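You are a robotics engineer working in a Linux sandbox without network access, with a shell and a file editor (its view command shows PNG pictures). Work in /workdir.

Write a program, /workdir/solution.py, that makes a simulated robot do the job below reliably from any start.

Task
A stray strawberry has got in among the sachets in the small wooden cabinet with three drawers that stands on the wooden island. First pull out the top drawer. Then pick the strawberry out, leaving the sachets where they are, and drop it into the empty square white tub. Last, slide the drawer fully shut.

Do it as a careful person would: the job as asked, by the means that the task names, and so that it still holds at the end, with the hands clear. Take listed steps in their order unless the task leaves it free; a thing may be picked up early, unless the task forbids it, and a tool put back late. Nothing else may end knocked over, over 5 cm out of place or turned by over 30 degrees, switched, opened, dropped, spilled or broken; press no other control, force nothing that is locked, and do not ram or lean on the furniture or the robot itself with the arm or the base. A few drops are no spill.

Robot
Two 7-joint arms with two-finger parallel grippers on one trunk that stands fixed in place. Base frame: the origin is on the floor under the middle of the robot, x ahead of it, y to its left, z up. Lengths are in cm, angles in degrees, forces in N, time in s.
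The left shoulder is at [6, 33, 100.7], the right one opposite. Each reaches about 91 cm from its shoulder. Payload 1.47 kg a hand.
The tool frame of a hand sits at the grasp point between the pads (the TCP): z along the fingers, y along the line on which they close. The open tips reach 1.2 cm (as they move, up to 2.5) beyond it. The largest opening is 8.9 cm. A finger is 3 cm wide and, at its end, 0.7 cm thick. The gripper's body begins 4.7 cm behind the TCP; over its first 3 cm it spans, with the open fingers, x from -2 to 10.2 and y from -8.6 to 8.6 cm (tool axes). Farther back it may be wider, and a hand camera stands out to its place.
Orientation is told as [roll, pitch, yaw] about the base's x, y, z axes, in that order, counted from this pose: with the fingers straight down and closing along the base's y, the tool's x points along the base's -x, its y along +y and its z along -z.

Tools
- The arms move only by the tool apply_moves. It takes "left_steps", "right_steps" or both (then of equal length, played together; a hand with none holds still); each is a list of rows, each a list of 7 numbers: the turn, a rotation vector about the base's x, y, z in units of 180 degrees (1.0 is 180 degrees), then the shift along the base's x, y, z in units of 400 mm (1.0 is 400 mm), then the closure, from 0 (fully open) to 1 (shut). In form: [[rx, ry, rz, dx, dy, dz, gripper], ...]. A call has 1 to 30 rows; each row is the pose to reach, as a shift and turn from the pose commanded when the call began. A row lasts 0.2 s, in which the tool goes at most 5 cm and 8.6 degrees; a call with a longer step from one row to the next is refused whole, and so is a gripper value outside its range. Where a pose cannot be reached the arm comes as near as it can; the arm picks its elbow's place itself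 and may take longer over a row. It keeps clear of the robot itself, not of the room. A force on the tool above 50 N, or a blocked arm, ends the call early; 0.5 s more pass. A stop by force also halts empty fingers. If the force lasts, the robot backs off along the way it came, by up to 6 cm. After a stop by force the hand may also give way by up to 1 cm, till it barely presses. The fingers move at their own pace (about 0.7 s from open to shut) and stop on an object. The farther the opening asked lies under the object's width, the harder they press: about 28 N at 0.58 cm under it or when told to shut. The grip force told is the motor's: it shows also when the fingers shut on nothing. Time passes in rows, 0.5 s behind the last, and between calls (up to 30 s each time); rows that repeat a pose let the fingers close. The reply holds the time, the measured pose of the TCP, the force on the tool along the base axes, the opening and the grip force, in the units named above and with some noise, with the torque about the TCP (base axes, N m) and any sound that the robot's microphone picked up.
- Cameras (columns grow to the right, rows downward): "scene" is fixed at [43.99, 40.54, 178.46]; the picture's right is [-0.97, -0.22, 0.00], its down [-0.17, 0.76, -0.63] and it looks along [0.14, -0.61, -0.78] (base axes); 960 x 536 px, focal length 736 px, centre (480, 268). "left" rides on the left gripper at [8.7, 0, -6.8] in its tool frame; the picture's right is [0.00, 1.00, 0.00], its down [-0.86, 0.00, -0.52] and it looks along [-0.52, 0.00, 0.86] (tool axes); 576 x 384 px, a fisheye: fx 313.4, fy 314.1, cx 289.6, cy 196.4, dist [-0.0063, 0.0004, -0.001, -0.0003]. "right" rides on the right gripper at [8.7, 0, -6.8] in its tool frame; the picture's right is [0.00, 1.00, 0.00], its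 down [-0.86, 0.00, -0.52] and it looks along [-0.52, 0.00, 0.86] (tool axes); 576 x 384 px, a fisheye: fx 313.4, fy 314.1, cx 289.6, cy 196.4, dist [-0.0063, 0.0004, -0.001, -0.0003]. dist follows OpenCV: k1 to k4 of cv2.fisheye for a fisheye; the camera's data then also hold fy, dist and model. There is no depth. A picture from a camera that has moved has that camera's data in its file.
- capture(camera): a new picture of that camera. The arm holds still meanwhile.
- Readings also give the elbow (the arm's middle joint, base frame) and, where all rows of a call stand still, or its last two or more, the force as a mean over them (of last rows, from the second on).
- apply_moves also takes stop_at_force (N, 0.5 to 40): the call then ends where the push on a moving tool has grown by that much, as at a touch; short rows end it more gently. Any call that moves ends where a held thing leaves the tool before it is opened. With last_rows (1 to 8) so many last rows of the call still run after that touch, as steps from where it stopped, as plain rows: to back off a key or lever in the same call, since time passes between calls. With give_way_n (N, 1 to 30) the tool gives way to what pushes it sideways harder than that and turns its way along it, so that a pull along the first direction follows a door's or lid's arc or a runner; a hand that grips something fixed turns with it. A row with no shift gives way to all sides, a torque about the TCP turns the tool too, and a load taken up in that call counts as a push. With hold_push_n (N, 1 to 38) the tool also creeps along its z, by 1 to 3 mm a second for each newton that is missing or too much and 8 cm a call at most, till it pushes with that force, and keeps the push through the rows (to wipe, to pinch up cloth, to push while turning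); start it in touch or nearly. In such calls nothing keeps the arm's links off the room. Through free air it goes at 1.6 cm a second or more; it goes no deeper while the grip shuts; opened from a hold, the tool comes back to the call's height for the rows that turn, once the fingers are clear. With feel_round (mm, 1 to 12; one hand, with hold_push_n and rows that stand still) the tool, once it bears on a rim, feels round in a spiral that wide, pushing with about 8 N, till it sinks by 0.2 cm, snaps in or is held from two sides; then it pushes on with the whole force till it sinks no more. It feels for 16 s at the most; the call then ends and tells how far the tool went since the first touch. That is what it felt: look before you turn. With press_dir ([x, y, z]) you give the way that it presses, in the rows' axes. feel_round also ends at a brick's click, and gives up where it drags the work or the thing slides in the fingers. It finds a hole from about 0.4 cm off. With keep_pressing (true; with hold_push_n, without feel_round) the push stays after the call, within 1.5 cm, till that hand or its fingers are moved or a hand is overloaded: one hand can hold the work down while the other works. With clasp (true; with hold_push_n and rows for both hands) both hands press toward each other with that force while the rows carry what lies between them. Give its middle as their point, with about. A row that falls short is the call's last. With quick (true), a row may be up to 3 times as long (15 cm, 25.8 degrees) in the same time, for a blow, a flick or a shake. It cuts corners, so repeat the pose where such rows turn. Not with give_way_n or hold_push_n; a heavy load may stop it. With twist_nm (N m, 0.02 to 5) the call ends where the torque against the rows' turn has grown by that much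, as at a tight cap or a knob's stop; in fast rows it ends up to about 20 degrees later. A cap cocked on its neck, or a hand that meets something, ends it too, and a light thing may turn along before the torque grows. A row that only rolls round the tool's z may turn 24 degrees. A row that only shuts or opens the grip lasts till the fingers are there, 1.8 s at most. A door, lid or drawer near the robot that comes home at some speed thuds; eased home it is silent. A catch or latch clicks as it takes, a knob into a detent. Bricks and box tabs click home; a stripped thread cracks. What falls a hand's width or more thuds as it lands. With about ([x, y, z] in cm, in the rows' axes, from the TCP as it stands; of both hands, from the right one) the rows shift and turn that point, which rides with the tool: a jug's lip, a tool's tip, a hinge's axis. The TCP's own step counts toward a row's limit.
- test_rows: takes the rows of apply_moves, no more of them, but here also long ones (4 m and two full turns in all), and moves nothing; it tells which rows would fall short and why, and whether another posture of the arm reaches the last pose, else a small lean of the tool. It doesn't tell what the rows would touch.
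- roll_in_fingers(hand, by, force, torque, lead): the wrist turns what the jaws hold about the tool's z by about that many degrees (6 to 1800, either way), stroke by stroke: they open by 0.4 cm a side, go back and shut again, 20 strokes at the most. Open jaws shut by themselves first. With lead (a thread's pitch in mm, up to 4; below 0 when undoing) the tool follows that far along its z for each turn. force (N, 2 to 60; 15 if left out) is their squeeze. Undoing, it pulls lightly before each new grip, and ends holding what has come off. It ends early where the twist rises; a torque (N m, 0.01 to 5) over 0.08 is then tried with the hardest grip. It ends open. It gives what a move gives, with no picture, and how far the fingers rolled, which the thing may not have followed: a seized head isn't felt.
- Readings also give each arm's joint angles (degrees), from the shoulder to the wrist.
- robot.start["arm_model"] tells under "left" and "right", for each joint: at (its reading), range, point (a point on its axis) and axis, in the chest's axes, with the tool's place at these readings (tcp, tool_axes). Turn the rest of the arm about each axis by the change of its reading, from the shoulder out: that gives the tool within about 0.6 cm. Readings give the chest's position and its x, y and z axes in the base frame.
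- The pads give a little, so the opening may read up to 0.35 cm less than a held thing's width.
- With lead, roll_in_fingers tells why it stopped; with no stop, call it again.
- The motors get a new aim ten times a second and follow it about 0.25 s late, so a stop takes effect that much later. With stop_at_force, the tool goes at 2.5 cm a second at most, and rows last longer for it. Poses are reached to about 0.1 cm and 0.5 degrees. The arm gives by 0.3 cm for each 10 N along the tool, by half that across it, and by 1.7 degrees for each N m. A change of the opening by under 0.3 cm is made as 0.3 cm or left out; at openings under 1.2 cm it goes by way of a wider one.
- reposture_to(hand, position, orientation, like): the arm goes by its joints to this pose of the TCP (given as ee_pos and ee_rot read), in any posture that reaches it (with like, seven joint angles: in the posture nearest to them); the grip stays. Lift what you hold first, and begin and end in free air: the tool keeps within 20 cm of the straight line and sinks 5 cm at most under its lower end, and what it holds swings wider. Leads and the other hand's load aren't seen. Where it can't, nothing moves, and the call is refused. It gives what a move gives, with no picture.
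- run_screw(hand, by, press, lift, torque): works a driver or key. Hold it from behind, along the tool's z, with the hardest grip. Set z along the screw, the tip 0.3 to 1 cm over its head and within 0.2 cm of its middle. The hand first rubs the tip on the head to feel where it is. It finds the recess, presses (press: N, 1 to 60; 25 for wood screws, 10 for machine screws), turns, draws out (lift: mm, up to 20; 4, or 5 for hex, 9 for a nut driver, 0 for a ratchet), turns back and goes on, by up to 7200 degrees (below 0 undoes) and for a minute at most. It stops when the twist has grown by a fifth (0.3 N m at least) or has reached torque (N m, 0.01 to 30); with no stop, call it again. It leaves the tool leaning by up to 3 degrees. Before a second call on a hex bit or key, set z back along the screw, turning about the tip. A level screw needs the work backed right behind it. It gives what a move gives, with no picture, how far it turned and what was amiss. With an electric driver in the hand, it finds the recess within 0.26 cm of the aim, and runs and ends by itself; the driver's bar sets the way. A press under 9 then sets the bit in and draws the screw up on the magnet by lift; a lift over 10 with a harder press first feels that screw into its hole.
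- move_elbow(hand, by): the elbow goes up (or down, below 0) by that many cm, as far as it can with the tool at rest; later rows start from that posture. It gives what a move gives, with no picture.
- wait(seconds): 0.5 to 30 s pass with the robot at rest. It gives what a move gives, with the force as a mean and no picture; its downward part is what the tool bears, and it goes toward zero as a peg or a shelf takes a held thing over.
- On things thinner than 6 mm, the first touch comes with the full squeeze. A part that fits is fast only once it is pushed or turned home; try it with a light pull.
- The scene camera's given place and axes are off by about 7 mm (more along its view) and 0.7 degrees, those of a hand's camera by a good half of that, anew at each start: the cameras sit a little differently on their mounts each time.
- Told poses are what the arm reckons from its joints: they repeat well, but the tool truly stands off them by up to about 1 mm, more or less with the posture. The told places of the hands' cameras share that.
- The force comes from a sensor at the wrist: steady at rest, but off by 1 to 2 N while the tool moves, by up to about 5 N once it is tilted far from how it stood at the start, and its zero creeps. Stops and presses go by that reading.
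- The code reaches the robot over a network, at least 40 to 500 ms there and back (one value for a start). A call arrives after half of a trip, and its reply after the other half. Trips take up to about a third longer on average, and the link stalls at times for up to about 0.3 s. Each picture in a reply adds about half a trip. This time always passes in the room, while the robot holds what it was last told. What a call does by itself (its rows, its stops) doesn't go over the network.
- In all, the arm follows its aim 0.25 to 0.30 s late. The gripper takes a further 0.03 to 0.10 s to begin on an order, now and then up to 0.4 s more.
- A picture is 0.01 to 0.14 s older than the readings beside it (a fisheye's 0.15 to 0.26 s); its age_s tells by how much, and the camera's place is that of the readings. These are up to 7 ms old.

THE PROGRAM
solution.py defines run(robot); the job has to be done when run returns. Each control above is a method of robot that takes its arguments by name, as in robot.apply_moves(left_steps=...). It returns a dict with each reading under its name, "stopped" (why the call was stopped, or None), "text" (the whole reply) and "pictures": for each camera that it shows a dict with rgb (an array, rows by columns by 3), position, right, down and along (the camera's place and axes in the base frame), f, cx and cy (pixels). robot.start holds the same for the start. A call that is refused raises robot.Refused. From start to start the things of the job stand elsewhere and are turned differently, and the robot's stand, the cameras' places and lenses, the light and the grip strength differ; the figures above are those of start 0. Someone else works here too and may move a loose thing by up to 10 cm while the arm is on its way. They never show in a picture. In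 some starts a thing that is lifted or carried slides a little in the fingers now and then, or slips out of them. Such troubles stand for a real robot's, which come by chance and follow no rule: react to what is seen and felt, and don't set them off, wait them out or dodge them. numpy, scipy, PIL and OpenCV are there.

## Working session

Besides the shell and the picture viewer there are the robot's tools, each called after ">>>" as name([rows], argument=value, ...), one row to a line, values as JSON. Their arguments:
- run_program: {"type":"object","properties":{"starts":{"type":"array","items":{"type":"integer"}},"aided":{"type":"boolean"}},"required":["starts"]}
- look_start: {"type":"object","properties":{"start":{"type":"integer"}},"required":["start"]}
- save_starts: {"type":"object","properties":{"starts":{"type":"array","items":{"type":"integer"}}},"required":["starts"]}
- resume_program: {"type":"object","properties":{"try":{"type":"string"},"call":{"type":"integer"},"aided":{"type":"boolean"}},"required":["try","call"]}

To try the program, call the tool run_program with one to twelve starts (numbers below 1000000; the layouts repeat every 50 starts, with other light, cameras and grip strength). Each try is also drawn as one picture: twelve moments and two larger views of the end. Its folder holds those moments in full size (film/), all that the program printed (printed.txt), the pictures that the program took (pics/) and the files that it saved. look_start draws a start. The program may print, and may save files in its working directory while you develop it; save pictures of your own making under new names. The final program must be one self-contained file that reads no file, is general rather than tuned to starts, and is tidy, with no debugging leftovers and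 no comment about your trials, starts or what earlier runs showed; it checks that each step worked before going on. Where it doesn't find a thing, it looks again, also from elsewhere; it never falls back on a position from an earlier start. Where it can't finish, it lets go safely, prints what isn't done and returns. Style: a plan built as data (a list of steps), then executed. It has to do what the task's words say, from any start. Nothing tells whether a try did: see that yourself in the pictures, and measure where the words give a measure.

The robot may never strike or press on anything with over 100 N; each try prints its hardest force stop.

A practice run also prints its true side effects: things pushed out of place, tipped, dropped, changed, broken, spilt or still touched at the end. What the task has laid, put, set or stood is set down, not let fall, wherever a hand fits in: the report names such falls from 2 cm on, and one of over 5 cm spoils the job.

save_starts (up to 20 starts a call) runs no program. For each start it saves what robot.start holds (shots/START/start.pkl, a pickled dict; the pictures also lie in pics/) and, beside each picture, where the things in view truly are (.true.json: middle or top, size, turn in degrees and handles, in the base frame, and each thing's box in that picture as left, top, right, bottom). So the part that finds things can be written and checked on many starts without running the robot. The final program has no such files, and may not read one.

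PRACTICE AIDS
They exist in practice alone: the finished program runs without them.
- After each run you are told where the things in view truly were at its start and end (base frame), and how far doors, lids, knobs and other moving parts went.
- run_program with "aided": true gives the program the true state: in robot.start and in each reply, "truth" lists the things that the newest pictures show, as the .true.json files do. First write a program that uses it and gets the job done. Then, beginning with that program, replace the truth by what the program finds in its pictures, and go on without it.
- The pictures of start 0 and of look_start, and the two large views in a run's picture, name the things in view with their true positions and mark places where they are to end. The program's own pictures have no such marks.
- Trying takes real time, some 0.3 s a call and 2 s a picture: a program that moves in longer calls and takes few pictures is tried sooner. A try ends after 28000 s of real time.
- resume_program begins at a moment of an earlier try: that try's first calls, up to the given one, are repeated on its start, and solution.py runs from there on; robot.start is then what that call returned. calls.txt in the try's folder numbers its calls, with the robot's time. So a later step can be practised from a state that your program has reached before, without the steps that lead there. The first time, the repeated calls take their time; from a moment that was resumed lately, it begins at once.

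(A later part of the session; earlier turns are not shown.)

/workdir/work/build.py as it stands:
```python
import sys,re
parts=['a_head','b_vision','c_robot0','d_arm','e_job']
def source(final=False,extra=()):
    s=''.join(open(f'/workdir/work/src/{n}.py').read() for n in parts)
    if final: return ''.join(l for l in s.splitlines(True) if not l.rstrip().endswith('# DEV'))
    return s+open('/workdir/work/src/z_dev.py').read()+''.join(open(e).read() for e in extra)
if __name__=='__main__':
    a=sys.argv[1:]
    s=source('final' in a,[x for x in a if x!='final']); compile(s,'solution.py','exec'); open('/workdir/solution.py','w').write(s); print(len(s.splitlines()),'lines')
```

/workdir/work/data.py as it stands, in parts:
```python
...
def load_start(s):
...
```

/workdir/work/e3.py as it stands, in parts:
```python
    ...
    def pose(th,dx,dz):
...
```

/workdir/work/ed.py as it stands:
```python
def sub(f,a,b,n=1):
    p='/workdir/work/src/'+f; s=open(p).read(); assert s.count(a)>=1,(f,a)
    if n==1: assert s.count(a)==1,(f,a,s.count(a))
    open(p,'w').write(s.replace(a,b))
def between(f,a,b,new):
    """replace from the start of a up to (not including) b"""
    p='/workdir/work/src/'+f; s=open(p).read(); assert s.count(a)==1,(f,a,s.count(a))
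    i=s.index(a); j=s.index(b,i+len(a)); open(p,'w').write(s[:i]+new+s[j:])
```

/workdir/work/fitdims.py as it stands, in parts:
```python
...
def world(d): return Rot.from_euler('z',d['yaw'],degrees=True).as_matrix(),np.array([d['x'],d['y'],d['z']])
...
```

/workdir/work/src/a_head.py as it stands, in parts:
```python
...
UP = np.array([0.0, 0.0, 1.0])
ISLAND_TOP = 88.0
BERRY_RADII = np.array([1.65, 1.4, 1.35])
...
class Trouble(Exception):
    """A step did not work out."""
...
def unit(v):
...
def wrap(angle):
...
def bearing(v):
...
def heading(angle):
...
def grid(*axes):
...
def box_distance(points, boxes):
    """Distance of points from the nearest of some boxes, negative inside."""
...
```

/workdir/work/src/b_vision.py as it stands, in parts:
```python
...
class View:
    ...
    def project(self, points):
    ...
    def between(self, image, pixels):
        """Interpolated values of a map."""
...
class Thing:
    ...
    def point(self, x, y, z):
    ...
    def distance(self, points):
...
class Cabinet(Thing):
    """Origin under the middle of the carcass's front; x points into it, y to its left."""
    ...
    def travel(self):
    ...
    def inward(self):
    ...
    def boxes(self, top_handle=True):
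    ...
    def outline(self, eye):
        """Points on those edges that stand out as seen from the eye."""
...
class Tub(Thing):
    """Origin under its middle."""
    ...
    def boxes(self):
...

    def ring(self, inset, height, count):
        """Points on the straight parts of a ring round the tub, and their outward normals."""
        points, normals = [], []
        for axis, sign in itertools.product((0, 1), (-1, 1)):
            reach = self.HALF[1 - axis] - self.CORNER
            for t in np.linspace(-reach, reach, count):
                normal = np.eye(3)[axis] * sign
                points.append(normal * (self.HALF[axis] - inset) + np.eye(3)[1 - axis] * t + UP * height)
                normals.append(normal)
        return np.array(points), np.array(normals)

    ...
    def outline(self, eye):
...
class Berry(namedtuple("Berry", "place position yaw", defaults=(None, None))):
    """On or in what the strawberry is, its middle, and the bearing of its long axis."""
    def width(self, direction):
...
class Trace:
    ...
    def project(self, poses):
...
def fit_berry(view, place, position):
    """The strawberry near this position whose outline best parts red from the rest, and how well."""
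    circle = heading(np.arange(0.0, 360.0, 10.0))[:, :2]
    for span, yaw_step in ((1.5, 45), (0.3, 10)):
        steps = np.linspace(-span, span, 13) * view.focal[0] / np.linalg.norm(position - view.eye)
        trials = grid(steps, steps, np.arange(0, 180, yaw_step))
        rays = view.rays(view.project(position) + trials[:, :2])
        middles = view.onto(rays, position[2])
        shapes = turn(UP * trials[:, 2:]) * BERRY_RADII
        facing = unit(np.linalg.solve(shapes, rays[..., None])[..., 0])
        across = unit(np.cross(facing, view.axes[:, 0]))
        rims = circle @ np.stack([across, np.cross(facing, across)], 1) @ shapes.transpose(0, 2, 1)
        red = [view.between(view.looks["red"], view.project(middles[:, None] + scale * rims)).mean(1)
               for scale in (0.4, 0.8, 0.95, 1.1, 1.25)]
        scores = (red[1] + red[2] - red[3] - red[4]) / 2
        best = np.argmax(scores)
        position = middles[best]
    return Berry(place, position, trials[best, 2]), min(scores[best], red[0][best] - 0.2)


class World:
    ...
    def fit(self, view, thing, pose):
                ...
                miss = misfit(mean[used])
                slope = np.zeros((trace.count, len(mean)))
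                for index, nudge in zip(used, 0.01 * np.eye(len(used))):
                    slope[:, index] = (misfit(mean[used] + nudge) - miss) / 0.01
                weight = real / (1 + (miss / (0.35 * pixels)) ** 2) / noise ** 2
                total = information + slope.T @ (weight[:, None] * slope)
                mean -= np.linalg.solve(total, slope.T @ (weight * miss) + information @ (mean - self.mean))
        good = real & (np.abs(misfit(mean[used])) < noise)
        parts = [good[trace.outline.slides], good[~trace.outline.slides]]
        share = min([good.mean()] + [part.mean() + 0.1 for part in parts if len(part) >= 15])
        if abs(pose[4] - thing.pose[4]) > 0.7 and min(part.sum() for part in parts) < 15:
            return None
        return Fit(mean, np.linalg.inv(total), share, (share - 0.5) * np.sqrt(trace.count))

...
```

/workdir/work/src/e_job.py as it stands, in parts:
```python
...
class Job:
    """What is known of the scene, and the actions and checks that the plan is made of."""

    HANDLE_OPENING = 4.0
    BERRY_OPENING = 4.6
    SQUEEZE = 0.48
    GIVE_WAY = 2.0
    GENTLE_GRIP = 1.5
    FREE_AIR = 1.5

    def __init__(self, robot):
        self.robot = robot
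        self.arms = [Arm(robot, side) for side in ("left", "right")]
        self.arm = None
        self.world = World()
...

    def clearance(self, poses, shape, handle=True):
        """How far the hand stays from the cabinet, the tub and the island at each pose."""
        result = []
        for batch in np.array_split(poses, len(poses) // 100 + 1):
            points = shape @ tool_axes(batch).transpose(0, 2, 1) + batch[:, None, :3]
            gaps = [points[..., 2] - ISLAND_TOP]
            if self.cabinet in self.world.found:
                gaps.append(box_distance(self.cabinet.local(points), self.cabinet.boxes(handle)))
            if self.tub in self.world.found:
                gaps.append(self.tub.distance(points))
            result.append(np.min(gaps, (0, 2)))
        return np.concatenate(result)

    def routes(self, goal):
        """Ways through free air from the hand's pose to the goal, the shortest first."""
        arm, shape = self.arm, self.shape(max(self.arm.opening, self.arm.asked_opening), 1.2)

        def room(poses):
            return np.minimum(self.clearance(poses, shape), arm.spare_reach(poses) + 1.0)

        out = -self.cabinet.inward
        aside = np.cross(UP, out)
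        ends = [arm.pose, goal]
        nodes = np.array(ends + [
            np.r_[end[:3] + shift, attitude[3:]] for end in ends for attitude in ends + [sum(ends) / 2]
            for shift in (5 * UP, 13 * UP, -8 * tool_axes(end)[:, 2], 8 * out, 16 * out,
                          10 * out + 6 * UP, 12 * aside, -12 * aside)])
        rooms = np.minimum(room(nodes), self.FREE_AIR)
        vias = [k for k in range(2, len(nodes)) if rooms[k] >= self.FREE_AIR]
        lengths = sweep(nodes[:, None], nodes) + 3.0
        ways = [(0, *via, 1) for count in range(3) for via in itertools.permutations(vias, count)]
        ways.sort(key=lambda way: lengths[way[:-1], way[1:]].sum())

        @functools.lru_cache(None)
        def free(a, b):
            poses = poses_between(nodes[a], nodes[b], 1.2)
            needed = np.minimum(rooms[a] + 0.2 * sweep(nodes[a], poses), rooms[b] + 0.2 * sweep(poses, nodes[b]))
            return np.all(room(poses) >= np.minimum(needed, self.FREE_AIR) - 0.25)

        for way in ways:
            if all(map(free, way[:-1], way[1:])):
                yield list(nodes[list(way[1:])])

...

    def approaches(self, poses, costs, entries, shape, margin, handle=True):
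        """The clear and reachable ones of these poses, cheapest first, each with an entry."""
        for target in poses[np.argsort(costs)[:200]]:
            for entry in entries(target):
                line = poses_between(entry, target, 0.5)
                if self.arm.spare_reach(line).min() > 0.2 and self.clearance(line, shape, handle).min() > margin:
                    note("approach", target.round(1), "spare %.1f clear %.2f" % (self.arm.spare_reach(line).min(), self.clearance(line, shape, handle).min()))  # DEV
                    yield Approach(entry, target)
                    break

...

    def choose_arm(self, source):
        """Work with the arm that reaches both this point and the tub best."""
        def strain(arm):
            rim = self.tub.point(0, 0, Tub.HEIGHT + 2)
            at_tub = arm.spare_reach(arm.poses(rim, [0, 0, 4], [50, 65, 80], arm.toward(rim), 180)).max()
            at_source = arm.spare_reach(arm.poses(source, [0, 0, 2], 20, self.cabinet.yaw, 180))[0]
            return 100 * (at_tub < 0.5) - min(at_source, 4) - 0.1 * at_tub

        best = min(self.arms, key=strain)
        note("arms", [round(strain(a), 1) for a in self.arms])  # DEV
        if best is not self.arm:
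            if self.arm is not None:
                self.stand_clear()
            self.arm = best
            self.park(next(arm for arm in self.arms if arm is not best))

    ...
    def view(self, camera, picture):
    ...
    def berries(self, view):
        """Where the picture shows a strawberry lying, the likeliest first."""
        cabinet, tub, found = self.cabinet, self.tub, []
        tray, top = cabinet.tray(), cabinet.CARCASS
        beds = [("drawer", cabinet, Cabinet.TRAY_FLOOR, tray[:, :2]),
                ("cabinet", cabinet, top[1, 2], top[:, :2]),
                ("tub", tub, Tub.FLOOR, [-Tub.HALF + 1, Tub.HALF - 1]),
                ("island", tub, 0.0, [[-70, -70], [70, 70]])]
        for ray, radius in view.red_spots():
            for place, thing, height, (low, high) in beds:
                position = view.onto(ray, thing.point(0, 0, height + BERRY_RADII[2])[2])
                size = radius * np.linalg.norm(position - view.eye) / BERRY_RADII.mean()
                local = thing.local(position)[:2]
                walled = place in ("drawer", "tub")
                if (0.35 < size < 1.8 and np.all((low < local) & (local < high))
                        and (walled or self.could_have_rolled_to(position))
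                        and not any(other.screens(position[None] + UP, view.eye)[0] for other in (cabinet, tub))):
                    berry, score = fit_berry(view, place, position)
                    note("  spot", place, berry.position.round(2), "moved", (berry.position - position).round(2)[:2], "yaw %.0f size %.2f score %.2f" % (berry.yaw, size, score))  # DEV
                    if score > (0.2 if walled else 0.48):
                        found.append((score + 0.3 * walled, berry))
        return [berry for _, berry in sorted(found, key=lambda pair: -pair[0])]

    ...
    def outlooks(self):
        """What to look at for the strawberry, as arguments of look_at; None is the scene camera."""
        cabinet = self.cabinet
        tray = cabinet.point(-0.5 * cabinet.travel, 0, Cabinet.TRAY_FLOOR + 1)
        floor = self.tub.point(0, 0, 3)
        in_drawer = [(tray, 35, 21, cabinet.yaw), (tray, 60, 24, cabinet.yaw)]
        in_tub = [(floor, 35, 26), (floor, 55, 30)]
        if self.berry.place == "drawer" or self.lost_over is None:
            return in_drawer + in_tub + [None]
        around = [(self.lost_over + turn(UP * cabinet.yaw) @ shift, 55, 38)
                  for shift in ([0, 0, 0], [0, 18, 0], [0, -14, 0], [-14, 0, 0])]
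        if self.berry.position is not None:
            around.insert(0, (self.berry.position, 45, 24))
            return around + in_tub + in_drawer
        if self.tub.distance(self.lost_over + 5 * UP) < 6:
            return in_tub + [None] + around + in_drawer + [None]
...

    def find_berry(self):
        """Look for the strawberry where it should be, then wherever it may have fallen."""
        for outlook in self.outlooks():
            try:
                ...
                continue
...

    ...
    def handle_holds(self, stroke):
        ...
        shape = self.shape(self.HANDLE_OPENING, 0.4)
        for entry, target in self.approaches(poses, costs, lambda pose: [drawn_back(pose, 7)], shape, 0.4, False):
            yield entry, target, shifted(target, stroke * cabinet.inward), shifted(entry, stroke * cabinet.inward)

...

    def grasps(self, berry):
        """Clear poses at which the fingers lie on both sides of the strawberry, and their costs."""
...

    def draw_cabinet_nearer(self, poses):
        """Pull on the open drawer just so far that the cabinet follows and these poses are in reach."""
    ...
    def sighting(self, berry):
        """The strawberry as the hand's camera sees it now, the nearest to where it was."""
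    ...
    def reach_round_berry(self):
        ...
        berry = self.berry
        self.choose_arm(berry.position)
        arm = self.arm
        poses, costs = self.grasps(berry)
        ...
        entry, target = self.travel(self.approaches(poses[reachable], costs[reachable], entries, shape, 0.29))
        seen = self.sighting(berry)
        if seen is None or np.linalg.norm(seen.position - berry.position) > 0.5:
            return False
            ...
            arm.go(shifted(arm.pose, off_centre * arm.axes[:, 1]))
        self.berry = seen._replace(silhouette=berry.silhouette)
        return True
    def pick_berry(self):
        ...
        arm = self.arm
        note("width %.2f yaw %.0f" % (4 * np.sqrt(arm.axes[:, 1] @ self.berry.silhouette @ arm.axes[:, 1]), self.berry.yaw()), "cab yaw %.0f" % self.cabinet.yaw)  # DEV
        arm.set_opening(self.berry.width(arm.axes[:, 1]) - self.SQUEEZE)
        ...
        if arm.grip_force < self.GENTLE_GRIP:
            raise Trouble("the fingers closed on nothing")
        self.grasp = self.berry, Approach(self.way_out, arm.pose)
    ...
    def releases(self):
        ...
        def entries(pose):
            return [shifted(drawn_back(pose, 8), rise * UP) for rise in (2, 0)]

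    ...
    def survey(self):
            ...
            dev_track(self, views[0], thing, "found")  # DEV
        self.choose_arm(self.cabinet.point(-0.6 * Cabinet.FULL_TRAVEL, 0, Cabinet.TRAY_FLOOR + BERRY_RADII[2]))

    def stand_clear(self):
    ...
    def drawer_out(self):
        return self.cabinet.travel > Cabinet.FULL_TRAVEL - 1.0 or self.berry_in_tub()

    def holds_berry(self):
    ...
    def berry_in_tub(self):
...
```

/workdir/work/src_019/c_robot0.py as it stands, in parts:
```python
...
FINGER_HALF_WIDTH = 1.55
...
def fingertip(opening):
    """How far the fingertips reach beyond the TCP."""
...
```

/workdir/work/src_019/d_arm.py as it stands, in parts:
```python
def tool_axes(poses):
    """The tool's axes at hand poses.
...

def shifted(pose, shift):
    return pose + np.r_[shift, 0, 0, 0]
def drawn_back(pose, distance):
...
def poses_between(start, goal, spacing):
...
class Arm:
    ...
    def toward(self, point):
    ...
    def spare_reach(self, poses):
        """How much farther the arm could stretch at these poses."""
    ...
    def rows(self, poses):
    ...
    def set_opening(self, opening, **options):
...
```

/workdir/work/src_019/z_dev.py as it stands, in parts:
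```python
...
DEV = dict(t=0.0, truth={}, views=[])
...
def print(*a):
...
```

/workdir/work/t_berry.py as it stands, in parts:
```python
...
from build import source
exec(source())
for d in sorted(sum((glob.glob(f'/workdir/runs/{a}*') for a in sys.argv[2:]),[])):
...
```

```bash
cd /workdir/work; sed -i 's/^exec(source())$/exec(source()); print=_print/' t_berry.py t_plan.py; python3 t_berry.py all 019_start24 2>&1 | cut -c1-110 | head -18; python3 t_berry.py few 018 2>&1 | cut -c1-170 | head -12
```

```text
6 right spot drawer [ 66.58 -18.34 112.51] moved [ 0. -0.] yaw 80 size 1.08 score 0.80
7 right spot drawer [ 66.6  -18.37 112.51] moved [-0.  0.] yaw 80 size 1.07 score 0.77
8 right spot drawer [ 66.64 -18.49 112.51] moved [-0.06 -0.04] yaw 70 size 1.02 score 0.72
10 scene spot island [64.84  6.72 89.37] moved [0.12 0.01] yaw 70 size 1.09 score 0.78
11 right spot island [64.93  6.35 89.37] moved [0.31 0.86] yaw 60 size 0.73 score 0.11
11 right spot island [66.74 44.06 89.37] moved [0.75 1.08] yaw 50 size 0.61 score 0.13
12 right spot island [64.98  6.6  89.37] moved [ 0.27 -0.07] yaw 70 size 1.16 score 0.69
12 right spot island [73.57 -0.1  89.37] moved [-1.33 -0.08] yaw 40 size 0.60 score -0.19
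12 right spot island [79.47 22.51 89.37] moved [-0.32  0.79] yaw 100 size 0.66 score -0.05
12 right spot island [64.99 42.3  89.37] moved [-0.8  -1.34] yaw 80 size 0.50 score -0.09
12 right spot island [70.07 42.77 89.37] moved [0.47 1.42] yaw 70 size 0.55 score -0.07
13 scene spot island [64.82  6.68 89.37] moved [ 0.04 -0.02] yaw 70 size 1.06 score 0.76
14 left spot island [65.68 44.66 89.37] moved [0.47 1.18] yaw 110 size 0.89 score -0.09
14 left spot island [64.5   6.5  89.37] moved [0.25 0.16] yaw 160 size 1.06 score 0.48
14 left spot island [75.18  2.68 89.37] moved [0.71 1.12] yaw 20 size 1.61 score 0.19
14 left spot island [71.24 -9.6  89.37] moved [-1.1   0.99] yaw 90 size 0.74 score -0.20
14 left spot island [ 73.17 -15.9   89.37] moved [ 1.29 -1.4 ] yaw 130 size 0.71 score -0.20
15 left spot island [63.75 44.57 89.37] moved [-0.79 -1.27] yaw 100 size 0.47 score -0.05
10 9 -0.11,-0.12/4/0.80 -0.21,-0.16/4/0.80 -0.10,-0.12/4/0.70 tub0.44 #11ISL0.43 tub0.80 #12ISL0.80 tub0.80 #13ISL0.80 tub0.76 #14ISL0.80
12 13 -0.10,-0.06/-4/0.80 #6ISL0.14 -0.14,-0.09/-4/0.79 #7ISL0.20 -0.03,-0.07/6/0.74 #10ISL-0.20 #10ISL-0.08 #10ISL0.25 #10ISL0.33 #11ISL-0.14 #11ISL-0.20 tub0.46 #11ISL0
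13 9 -0.07,-0.11/-3/0.70 -0.10,-0.14/-3/0.60 -0.08,-0.11/7/0.59 #10ISL-0.20 tub0.46 #11ISL-0.20 tub0.67 #12ISL0.74 #12ISL-0.20 tub0.76 #13ISL0.76 #13ISL-0.20
14 12 -0.07,-0.10/-3/0.80 -0.16,-0.08/-3/0.77 -0.09,-0.15/-3/0.76 #11ISL-0.18 tub0.79 #12ISL0.79 tub0.80 #13ISL0.80 #13ISL-0.20
15 8 -0.09,-0.07/-4/0.80 -0.08,-0.12/-4/0.80 -0.01,-0.14/-4/0.79 #10ISL0.04 #10ISL0.20 tub0.41 #11ISL-0.05 tub0.80 #12ISL0.80 #12ISL-0.05 tub0.80 #13ISL0.80 #13ISL-0.05 t
17 10 -0.08,-0.12/5/0.75 -0.11,-0.11/-5/0.65 -0.02,-0.14/5/0.62 #10ISL-0.20 #10ISL-0.20 #10ISL-0.20 #10ISL0.11 tub0.45 #11ISL0.44 #11ISL-0.20 #11ISL-0.20 #11ISL-0.18 tub0
18 8 -0.15,-0.02/8/0.60 -0.10,-0.08/-2/0.57 -0.03,-0.07/-2/0.55 #10ISL-0.20 tub0.46 #11ISL0.44 tub0.73 #12ISL0.73 tub0.79 #13ISL0.78 #13ISL-0.20 tub0.80 #22ISL0.80
19 11 -0.11,-0.10/-0/0.80 -0.06,-0.14/-0/0.79 -0.11,-0.17/-0/0.72 #10ISL-0.20 #10ISL-0.18 #10ISL-0.19 #11ISL-0.20 #11ISL-0.20 #11ISL-0.20 #11ISL-0.15 tub0.60 #12ISL0.65 #
21 5 -0.09,-0.10/-0/0.80 -0.09,-0.09/-0/0.80 -0.16,-0.27/-30/0.73 tub0.80 #12ISL0.80 tub0.80 #13ISL0.80
29 11 -0.11,-0.06/3/0.80 -0.14,-0.08/3/0.80 -0.06,-0.12/3/0.76 #10ISL-0.14 tub0.80 #12ISL0.80 #12ISL-0.20 tub0.80 #13ISL0.80 tub0.36 #22ISL0.36
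4 8 #5ISL-0.20 -0.10,-0.06/5/0.80 -0.05,-0.20/-5/0.80 -0.17,0.02/15/0.69 tub0.44 #11ISL-0.05 #11ISL0.08 tub0.80 #12ISL0.80 #12ISL-0.19 #12ISL-0.12 #12ISL0.11 #12ISL0.04 t
7 7 -0.12,-0.03/5/0.79 -0.05,-0.18/-5/0.72 -0.04,-0.20/-5/0.73 #10ISL-0.20 #10ISL0.05 #11ISL-0.20 #11ISL0.09 tub0.41 #12ISL0.43 #12ISL-0.20 tub0.80 #13ISL0.80 #13ISL-0.15
```

```bash
cd /workdir/work; python3 - <<'P'
from ed import *
sub('b_vision.py','''        red = [view.between(view.looks["red"], view.project(middles[:, None] + scale * rims)).mean(1)
               for scale in (0.4, 0.8, 0.95, 1.1, 1.25)]
        scores = (red[1] + red[2] - red[3] - red[4]) / 2
        best = np.argmax(scores)
        position = middles[best]
    return Berry(place, position, trials[best, 2]), min(scores[best], red[0][best] - 0.2)
''','''        core, *rings = [view.between(view.looks["red"], view.project(middles[:, None] + scale * rims)).mean(1)
                        for scale in (0.4, 0.8, 0.92, 1.0, 1.05, 1.13, 1.25)]
        scores = np.array([0.4, 0.4, 0.2, -0.2, -0.4, -0.4]) @ rings
        best = np.argmax(scores)
        position = middles[best]
    return Berry(place, position, trials[best, 2]), min(scores[best], core[best] - 0.15)
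''')
sub('e_job.py','''                    if score > (0.2 if walled else 0.48):
                        found.append((score + 0.3 * walled, berry))
''','''                    if score > (0.2 if walled else 0.46):
                        found.append((score + 0.3 * walled, berry))
                    break
''')
# travel evidence
sub('b_vision.py','''        parts = [good[trace.outline.slides], good[~trace.outline.slides]]
        share = min([good.mean()] + [part.mean() + 0.1 for part in parts if len(part) >= 15])
        if abs(pose[4] - thing.pose[4]) > 0.7 and min(part.sum() for part in parts) < 15:
            return None
''','''        parts = [trace.outline.slides, ~trace.outline.slides]
        share = min([good.mean()] + [good[part].mean() + 0.1 for part in parts if part.sum() >= 15])
        shows_travel = good & (trace.outline.along[:, 0] == 0)
        if abs(pose[4] - thing.pose[4]) > 0.7 and min(shows_travel[part].sum() for part in parts) < 10:
            return None
''')
sub('b_vision.py','''    def ring(self, inset''','''    def overlap(self, points):
        """How far the tub would have to slide to get out of each point's way, negative if it needn't."""
        local = self.local(points)
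        height = local[..., 2]
        beyond = np.abs(local[..., :2]) - self.HALF + self.CORNER
        outside = np.linalg.norm(np.maximum(beyond, 0), axis=-1) + np.minimum(beyond.max(-1), 0)
        inside = self.CORNER - outside - self.TAPER * (1 - height / self.HEIGHT)
        return np.where(height < self.HEIGHT + 0.4, inside, -np.inf)

    def ring(self, inset''')
between('e_job.py','    def clearance(self','    def routes(','''    def clearance(self, poses, shape, ignore=None):
        """How far the hand stays from the island, the cabinet, its handle and the tub at each pose."""
        def gaps(points):
            yield points[..., 2] - ISLAND_TOP
            if self.cabinet in self.world.found:
                yield box_distance(self.cabinet.local(points), self.cabinet.boxes(ignore != "handle"))
            if self.tub in self.world.found and ignore != "tub":
                yield self.tub.distance(points)

        return np.concatenate([np.min(list(gaps(points)), (0, 2)) for points in hand_points(poses, shape)])

    def nudge(self, poses, shape):
        """How far the hand would push the tub aside at each pose."""
        overlaps = [self.tub.overlap(points).max(1) for points in hand_points(poses, shape)]
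        return np.maximum(np.concatenate(overlaps) + 0.3, 0)

''')
sub('d_arm.py','''def shifted(pose, shift):''','''def hand_points(poses, shape):
    """The points of a shape in tool axes at each of the poses, in batches."""
    for batch in np.array_split(poses, len(poses) // 100 + 1):
        yield shape @ tool_axes(batch).transpose(0, 2, 1) + batch[:, None, :3]


def shifted(pose, shift):''')
sub('e_job.py','shape, margin, handle=True)','shape, margin, ignore=None)')
sub('e_job.py','self.clearance(line, shape, handle)','self.clearance(line, shape, ignore)',2)
sub('e_job.py','shape, 0.4, False)','shape, 0.4, "handle")')
between('e_job.py','    def choose_arm(self','        if best is not self.arm:','''    def choose_arm(self, options):
        """Work with the arm that best reaches the tub and one of its options: poses with costs."""
        def strain(arm):
            poses, costs = options[arm]
            rim = self.tub.point(0, 0, Tub.HEIGHT + 2)
            at_tub = arm.spare_reach(arm.poses(rim, [0, 0, 4], [50, 65, 80], arm.toward(rim), 180)).max()
            at_source = np.min(costs - np.minimum(arm.spare_reach(poses), 4)) if len(poses) else np.inf
            return 100 * (at_tub < 0.5) - 0.1 * at_tub + at_source + 2 * (arm is not self.arm)

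        best = min(self.arms, key=strain)
        note("arms", [round(float(strain(a)), 1) for a in self.arms])  # DEV
''')
sub('e_job.py','''        self.choose_arm(self.cabinet.point(-0.6 * Cabinet.FULL_TRAVEL, 0, Cabinet.TRAY_FLOOR + BERRY_RADII[2]))
''','''        tray = self.cabinet.point(-0.6 * Cabinet.FULL_TRAVEL, 0, Cabinet.TRAY_FLOOR + BERRY_RADII[2])
        self.choose_arm({arm: (arm.poses(tray, [0, 0, 2], 20, self.cabinet.yaw, 180), 0) for arm in self.arms})
''')
between('e_job.py','    def grasps(self','    def draw_cabinet_nearer','''    def grasps(self, arm, berry):
        """Clear poses at which the fingers lie on both sides of the strawberry, and their costs.

        Those in the drawer may be out of reach as yet. Those on the island may nudge the tub.
        """
        in_drawer = berry.place == "drawer"
        swings = [0, -7, 7, -15, 15, -25, 25, -35, 35, -50, 50, -70, 70, -90, 90]
        tilt, swing, roll, aside, shy = grid(np.r_[0:30:2.5, 30:71:5], swings, [180, 0],
                                             [-0.6, 0, 0.4, 0.8], [0, 0.3]).T
        azimuth = swing + (self.cabinet.yaw if in_drawer else arm.toward(berry.position))
        headroom = BERRY_RADII[2] - (Cabinet.SACHET_THICKNESS + 0.12 if in_drawer else 0.32)
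        sin, cos = np.sin(np.radians(tilt)), np.cos(np.radians(tilt))
        depth = (headroom - (FINGER_HALF_WIDTH - aside) * sin) / cos - shy
        in_tool = np.column_stack([aside * np.cos(np.radians(roll)), 0 * tilt, fingertip(3.0) - depth])
        poses = arm.poses(berry.position, in_tool, tilt, azimuth, roll)
        spare = arm.spare_reach(poses)
        askew = np.abs(wrap(4 * (azimuth - berry.yaw))) / 4
        costs = (np.abs(aside) - 3 * depth + 2 * shy + 0.02 * np.abs(swing) + 3 * (roll == 0)
                 + 0.1 * np.maximum(askew - 15, 0) + 0.4 * np.maximum(3 - spare, 0))
        good = (depth > 0.35) & (in_drawer | (spare > 0.25))
        for spacing in (2.0, 0.4):
            poses, costs = poses[good], costs[good]
            if not len(poses):
                return poses, costs
            shape = self.shape(self.BERRY_OPENING, spacing)
            clear, nudge = self.clearance(poses, shape, "tub"), self.nudge(poses, shape)
            good = (clear > 0.3) & (nudge < self.MOST_NUDGE)
        costs += 5 * np.maximum(0.65 - clear, 0) + 3 * nudge + 2 * (nudge > 0)
        return poses[good], costs[good]

    def grasp_approaches(self, berry, poses, costs):
        """Ways to these grasps: from above if the tub allows, else level."""
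        shape = self.shape(self.BERRY_OPENING, 0.4)
        lean = heading(self.cabinet.yaw if berry.place == "drawer" else self.arm.toward(berry.position))

        def entries(pose):
            above = [pose + np.r_[0, 0, 8.5, more * lean] for more in (20, 10, 0)]
            for entry in above + [drawn_back(pose, 9)]:
                if not self.nudge(poses_between(entry, pose, 0.5), shape).any():
                    yield entry
            if np.linalg.norm(pose[3:5]) > 10:
                yield shifted(pose, -7 * heading(bearing(pose[3:5])))

        return self.approaches(poses, costs, entries, shape, 0.29, "tub")

''')
between('e_job.py','        self.choose_arm(berry.position)\n','        seen = self.sighting(berry)\n','''        options = {arm: self.grasps(arm, berry) for arm in self.arms}
        if not any(len(poses) for poses, costs in options.values()):
            raise Trouble("there is no room for the fingers round the strawberry")
        self.choose_arm(options)
        arm, (poses, costs) = self.arm, options[self.arm]
        reachable = arm.spare_reach(poses) > 0.25
        if not reachable.any():
            self.draw_cabinet_nearer(poses)
            return False
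        arm.set_opening(self.BERRY_OPENING)
        entry, target = self.travel(self.grasp_approaches(berry, poses[reachable], costs[reachable]))
''')
sub('e_job.py','seen._replace(silhouette=berry.silhouette)','seen._replace(yaw=berry.yaw)')
between('e_job.py','        note("width %.2f','''            raise Trouble("the fingers closed on nothing")''','''        width = self.berry.width(arm.axes[:, 1])
        note("width %.2f yaw %.0f" % (width, self.berry.yaw), "cab yaw %.0f" % self.cabinet.yaw)  # DEV
        arm.set_opening(width + self.RUN_UP)
        arm.set_opening(width - self.SQUEEZE)
        if arm.grip_force < self.GENTLE_GRIP and arm.asked_opening > 2 * BERRY_RADII.min() - 0.1:
            arm.set_opening(arm.asked_opening - self.SQUEEZE)
        if arm.grip_force < self.GENTLE_GRIP:
''')
sub('e_job.py','''    SQUEEZE = 0.48
''','''    RUN_UP = 0.22
    SQUEEZE = 0.48
    MOST_NUDGE = 3.0
''')
sub('e_job.py','''        return self.cabinet.travel > Cabinet.FULL_TRAVEL - 1.0 or self.berry_in_tub()''','''        """Once the strawberry is out of it, the drawer has been out far enough."""
        return self.cabinet.travel > Cabinet.FULL_TRAVEL - 1.0 or self.berry.place not in ("drawer", "lost")''')
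P
cat > t_cover.py <<'P'
import sys,time
from data import *
from build import source
exec(source()); print=_print
class Mock:
    class Refused(Exception): pass
    def __init__(s,d): s.start=d
def note(*a,**k): pass
def setup(s):
    d,cab,tub=load_start(s); j=Job(Mock(d)); j.cabinet.pose[:]=[*cab,0,12]; j.tub.pose[:]=[*tub,0,0]; j.world.found=[j.cabinet,j.tub]
    j.park=lambda a:None; j.stand_clear=lambda:None; return j
def plan(j,b):
    drag=[0]
    for k in range(2):
        o={a:j.grasps(a,b) for a in j.arms}
        if not any(len(p) for p,c in o.values()): return None,0,b
        j.choose_arm(o); poses,costs=o[j.arm]; ok=j.arm.spare_reach(poses)>0.25
        if ok.any(): return next(j.grasp_approaches(b,poses[ok],costs[ok]),None),drag[0],b
        j.pull=lambda x:drag.__setitem__(0,x)
        try: j.draw_cabinet_nearer(poses)
        except Trouble: return None,99,b
        j.cabinet.pose[:2]-=drag[0]*j.cabinet.inward[:2]; b=b._replace(position=b.position-drag[0]*j.cabinet.inward)
    return None,drag[0],b
def tell(j,ap,b):
    it=(b.position-ap.target[:3])@tool_axes(ap.target)
    return '%s t%.0f a%.1f d%.2f'%(j.arm.side[0],np.hypot(*ap.target[3:5]),-it[0],fingertip(3.0)-it[2])
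if __name__=='__main__':
  for s in (list(map(int,sys.argv[1:])) or range(30)):
    j=setup(s); t=time.time(); ap,drag,b=plan(j,Berry('drawer',j.cabinet.point(4.45-12,0,24.45),j.cabinet.yaw+90))
    print(s,'drag',drag,tell(j,ap,b) if ap else None,'az %.0f'%(bearing(ap.target[3:5])-j.cabinet.yaw),'%.1fs'%(time.time()-t),end=' | ',flush=True)
P
python3 t_cover.py 2>&1 | tail -20 | cut -c1-2500
```

```text
0 drag 0 r t20 a0.8 d0.61 az 0 0.6s | 1 drag 2.0 r t20 a0.8 d0.61 az 0 1.1s | 2 drag 0 r t20 a0.8 d0.61 az 0 0.6s | 3 drag 5.5 l t20 a0.8 d0.61 az 0 1.1s | 4 drag 0 r t20 a0.8 d0.61 az 0 0.6s | 5 drag 10.5 l t20 a0.8 d0.61 az -0 1.1s | 6 drag 12.5 r t20 a0.8 d0.61 az 0 1.1s | 7 drag 0 r t10 a0.0 d0.57 az -0 0.6s | 8 drag 8.0 l t20 a0.8 d0.61 az -0 1.1s | 9 drag 0 l t20 a0.8 d0.61 az 0 0.6s | 10 drag 0 r t20 a0.8 d0.61 az 0 0.6s | 11 drag 0 r t8 a-0.0 d0.63 az 0 0.6s | 12 drag 0 r t20 a0.8 d0.61 az -0 0.6s | 13 drag 0 r t18 a0.4 d0.51 az 0 0.6s | 14 drag 0 r t20 a0.8 d0.61 az 0 0.6s | 15 drag 0 r t8 a-0.0 d0.63 az -0 0.6s | 16 drag 3.0 r t20 a0.8 d0.61 az 0 1.1s | 17 drag 0 r t20 a0.8 d0.61 az 0 0.6s | 18 drag 0 r t22 a0.8 d0.59 az -0 0.6s | 19 drag 0 r t12 a0.0 d0.51 az 0 0.6s | 20 drag 4.0 r t20 a0.8 d0.61 az 0 1.1s | 21 drag 0 r t8 a-0.0 d0.63 az 0 0.6s | 22 drag 0 r t20 a0.8 d0.61 az 0 0.6s | 23 drag 0 r t12 a0.0 d0.51 az 0 0.6s | 24 drag 0 r t13 a0.0 d0.51 az 0 0.6s | 25 drag 2.0 r t20 a0.8 d0.61 az 0 1.1s | 26 drag 0 r t20 a0.8 d0.61 az 0 0.6s | 27 drag 0 r t8 a0.0 d0.63 az 0 0.6s | 28 drag 2.5 r t20 a0.8 d0.61 az -0 1.1s | 29 drag 0 r t20 a0.8 d0.61 az 0 0.6s | 
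```

```bash
cd /workdir/work; cat > t_cover2.py <<'P'
from t_cover import *
rng=np.random.default_rng(0); res=[]
for s in range(int(sys.argv[1]),30,2):
    j=setup(s); ap,drag,b0=plan(j,Berry('drawer',j.cabinet.point(4.45-12,0,24.45),j.cabinet.yaw+90)); arm=j.arm; n=0
    while n<8:
        p=b0.position+rng.uniform(0.3,1)*(j.tub.point(0,0,0)-b0.position)+rng.normal(0,5,3); p[2]=89.35
        if j.tub.overlap(p)>1.0 or j.cabinet.distance(p[None])[0]<-1: continue
        while j.tub.overlap(p)>-1.4: p[:2]+=0.05*unit(p[:2]-j.tub.pose[:2])
        while j.cabinet.distance(p[None])[0]<1.4: p[:2]+=0.05*unit(p-j.cabinet.point(9,0,1.35))[:2]
        if j.tub.overlap(p)>-1.3: continue
        n+=1; j.arm=arm; b=Berry('island',p,rng.uniform(0,180)); ap,_,_=plan(j,b)
        nd=j.nudge(poses_between(*ap,0.5),j.shape(4.6,0.4)).max() if ap else -1; res.append(nd)
        if not ap or nd>2: print(s,'cab',j.cabinet.local(p).round(0)[:2],'tub %.1f'%-j.tub.overlap(p),(p[:2]-j.tub.pose[:2]).round(),tell(j,ap,b)+' %.1f'%nd if ap else None,flush=True)
res=np.array(res); print(len(res),'none',(res<0).sum(),'free',(res==0).sum(),'nudge',(res>0).sum())
P
(python3 t_cover2.py 0 > f1.txt 2>&1 & python3 t_cover2.py 1 > f2.txt 2>&1; wait); tail -n 22 f1.txt | paste - -; tail -n 22 f2.txt | paste - -
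```

```text
8 cab [-11.   8.] tub 1.4 [ 6. -4.] l t65 a0.8 d0.83 2.7	8 cab [-8. 10.] tub 3.6 [ 9. -2.] l t65 a0.8 d0.53 3.0
10 cab [-12.  -1.] tub 1.4 [7. 4.] r t65 a0.8 d0.83 2.3	10 cab [-12.  -5.] tub 1.4 [ 7. -1.] r t65 a0.8 d0.83 2.5
12 cab [-11.  34.] tub 1.4 [ 5. -5.] l t65 a0.8 d0.83 2.1	14 cab [-22.   8.] tub 1.4 [ 5. -5.] r t20 a0.0 d0.53 2.4
14 cab [-22.  12.] tub 1.4 [ 6. -2.] r t65 a0.8 d0.83 2.5	14 cab [-12.   9.] tub 11.4 [16. -5.] r t22 a0.8 d0.80 3.3
16 cab [-11.  -0.] tub 2.5 [ 9. -1.] r t65 a0.8 d0.83 2.9	18 cab [-8. 11.] tub 10.0 [ 14. -10.] r t30 a0.8 d0.76 3.5
18 cab [-14.  18.] tub 1.6 [ 8. -2.] l t65 a0.8 d0.83 2.4	20 cab [-17.  24.] tub 1.4 [ 4. -5.] l t65 a0.8 d0.83 2.5
22 cab [-4.  2.] tub 3.7 [10.  1.] None	22 cab [-10.   4.] tub 1.4 [5. 4.] l t65 a0.8 d0.83 2.6
22 cab [-6. -2.] tub 1.5 [ 8. -2.] None	22 cab [-4. -0.] tub 3.7 [11. -1.] None
22 cab [-7. -2.] tub 1.5 [ 7. -2.] None	26 cab [-6.  8.] tub 1.4 [6. 4.] l t65 a0.8 d0.83 2.3
26 cab [-3. -1.] tub 5.0 [ 9. -4.] None	26 cab [-6.  1.] tub 2.2 [ 7. -3.] None
26 cab [-8. -1.] tub 1.4 [ 5. -5.] r t65 a0.8 d0.83 2.8	120 none 8 free 77 nudge 35
11 cab [-20.  -1.] tub 1.4 [ 4. -5.] r t65 a0.8 d0.83 2.5	11 cab [-18.   0.] tub 2.1 [ 6. -4.] r t65 a0.8 d0.83 2.0
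13 cab [-8. -9.] tub 1.5 [ 6. -4.] r t65 a0.8 d0.83 2.3	13 cab [-6. -5.] tub 1.4 [8. 0.] None
13 cab [-10.   1.] tub 1.4 [3. 6.] r t65 a0.8 d0.83 2.9	15 cab [-8. 20.] tub 1.4 [ 6. -2.] None
15 cab [-8. 21.] tub 1.4 [ 6. -2.] None	17 cab [-3. -1.] tub 12.9 [ 14. -14.] None
17 cab [-4.  7.] tub 9.1 [13. -5.] None	17 cab [-7.  8.] tub 6.0 [10. -5.] l t65 a0.8 d0.53 2.6
19 cab [-6.  5.] tub 3.1 [ 9. -4.] None	21 cab [-23.  35.] tub 1.4 [ 8. -0.] r t50 a0.8 d0.71 2.4
23 cab [-7. -3.] tub 3.5 [10. -2.] None	23 cab [-13.  -6.] tub 1.4 [ 5. -5.] r t28 a-0.0 d0.35 2.3
23 cab [-10.   1.] tub 1.4 [8. 2.] l t65 a0.8 d0.53 2.9	25 cab [-9.  4.] tub 1.4 [4. 6.] l t65 a0.8 d0.83 2.6
25 cab [-3. -0.] tub 4.4 [11.  1.] None	25 cab [-9. -4.] tub 1.4 [ 6. -3.] None
27 cab [-7. 31.] tub 1.4 [6. 5.] l t65 a0.8 d0.83 2.5	29 cab [-4. 14.] tub 1.4 [ 5. -6.] r t65 a0.8 d0.53 3.0
29 cab [-3. 14.] tub 2.7 [ 6. -7.] None	120 none 19 free 61 nudge 40
```

```bash
cd /workdir/work; python3 - <<'P'
from ed import *
between('e_job.py','''        def entries(pose):
            above =''','''        return self.approaches(poses, costs, entries, shape, 0.29''','''        def entries(pose):
            above = [pose + np.r_[0, 0, 8.5, more * lean] for more in (20, 10, 0)] + [drawn_back(pose, 9)]
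            back = -heading(bearing(pose[3:5]))
            low = [shifted(pose, away * back + rise * UP) for away, rise in ((0, 4), (5, 3), (7, 0), (4.5, 0))]
            for entry in above + low:
                nudges = self.nudge(poses_between(entry, pose, 0.5), shape)
                if not nudges.any() or (entry[2] == pose[2] and nudges[0] == 0 and nudges.max() < self.MOST_NUDGE):
                    yield entry

''')
between('e_job.py','''        if self.berry.position is not None:
            around.insert''','    def find_berry','''        last_seen = [] if self.berry.position is None else [(self.berry.position, 45, 24)]
        nearer = sorted([in_drawer[0], in_tub[0]], key=lambda aim: np.linalg.norm((aim[0] - self.lost_over)[:2]))
        return last_seen + [None] + nearer + around + [in_drawer[1], in_tub[1], None]

''')
sub('e_job.py','''            return [shifted(drawn_back(pose, 8), rise * UP) for rise in (2, 0)]''','''            return [shifted(drawn_back(pose, back), rise * UP) for back, rise in ((3, 6), (8, 2), (8, 0))]''')
P
cat > x3.py <<'P'


class Dropper:
    """practice only: lets the berry go after a set way"""
    def __init__(s, robot, way): s.r, s.left, s.job = robot, way, None
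    def __getattr__(s, k): return getattr(s.r, k)
    def apply_moves(s, **kw):
        job = DEV.get("job")
        if job is None or s.left is None or not job.holds_berry(): return s.r.apply_moves(**kw)
        key = job.arm.side + "_steps"; rows = np.array(kw[key]); d = 40 * np.linalg.norm(rows[:, 3:6], axis=1)
        if d[-1] < s.left:
            s.left -= d[-1]; return s.r.apply_moves(**kw)
        k = int(np.argmax(d >= s.left)); rows[k:, 6] = 1 - 4.6 / 8.88; kw[key] = rows[:k + 3].tolist(); s.left = None
        r = dict(s.r.apply_moves(**kw)); r["stopped"] = "test drop at %s" % np.round(r[job.arm.side + "_ee_pos"]); return r


_run2, _init = run, Job.__init__
def init(self, robot): _init(self, robot); DEV["job"] = self
Job.__init__ = init


def run(robot):
    rng = np.random.default_rng(int(abs(sum(robot.start["left_ee_pos"])) * 100))
    _run2(Dropper(robot, rng.uniform(5, 38)))
P
python3 build.py x3.py; python3 t_cover.py 0 5 | head -3
```

```text
1566 lines
0 drag 0 r t20 a0.8 d0.61 az 0 0.6s | 5 drag 10.5 l t20 a0.8 d0.61 az -0 1.2s | 
```

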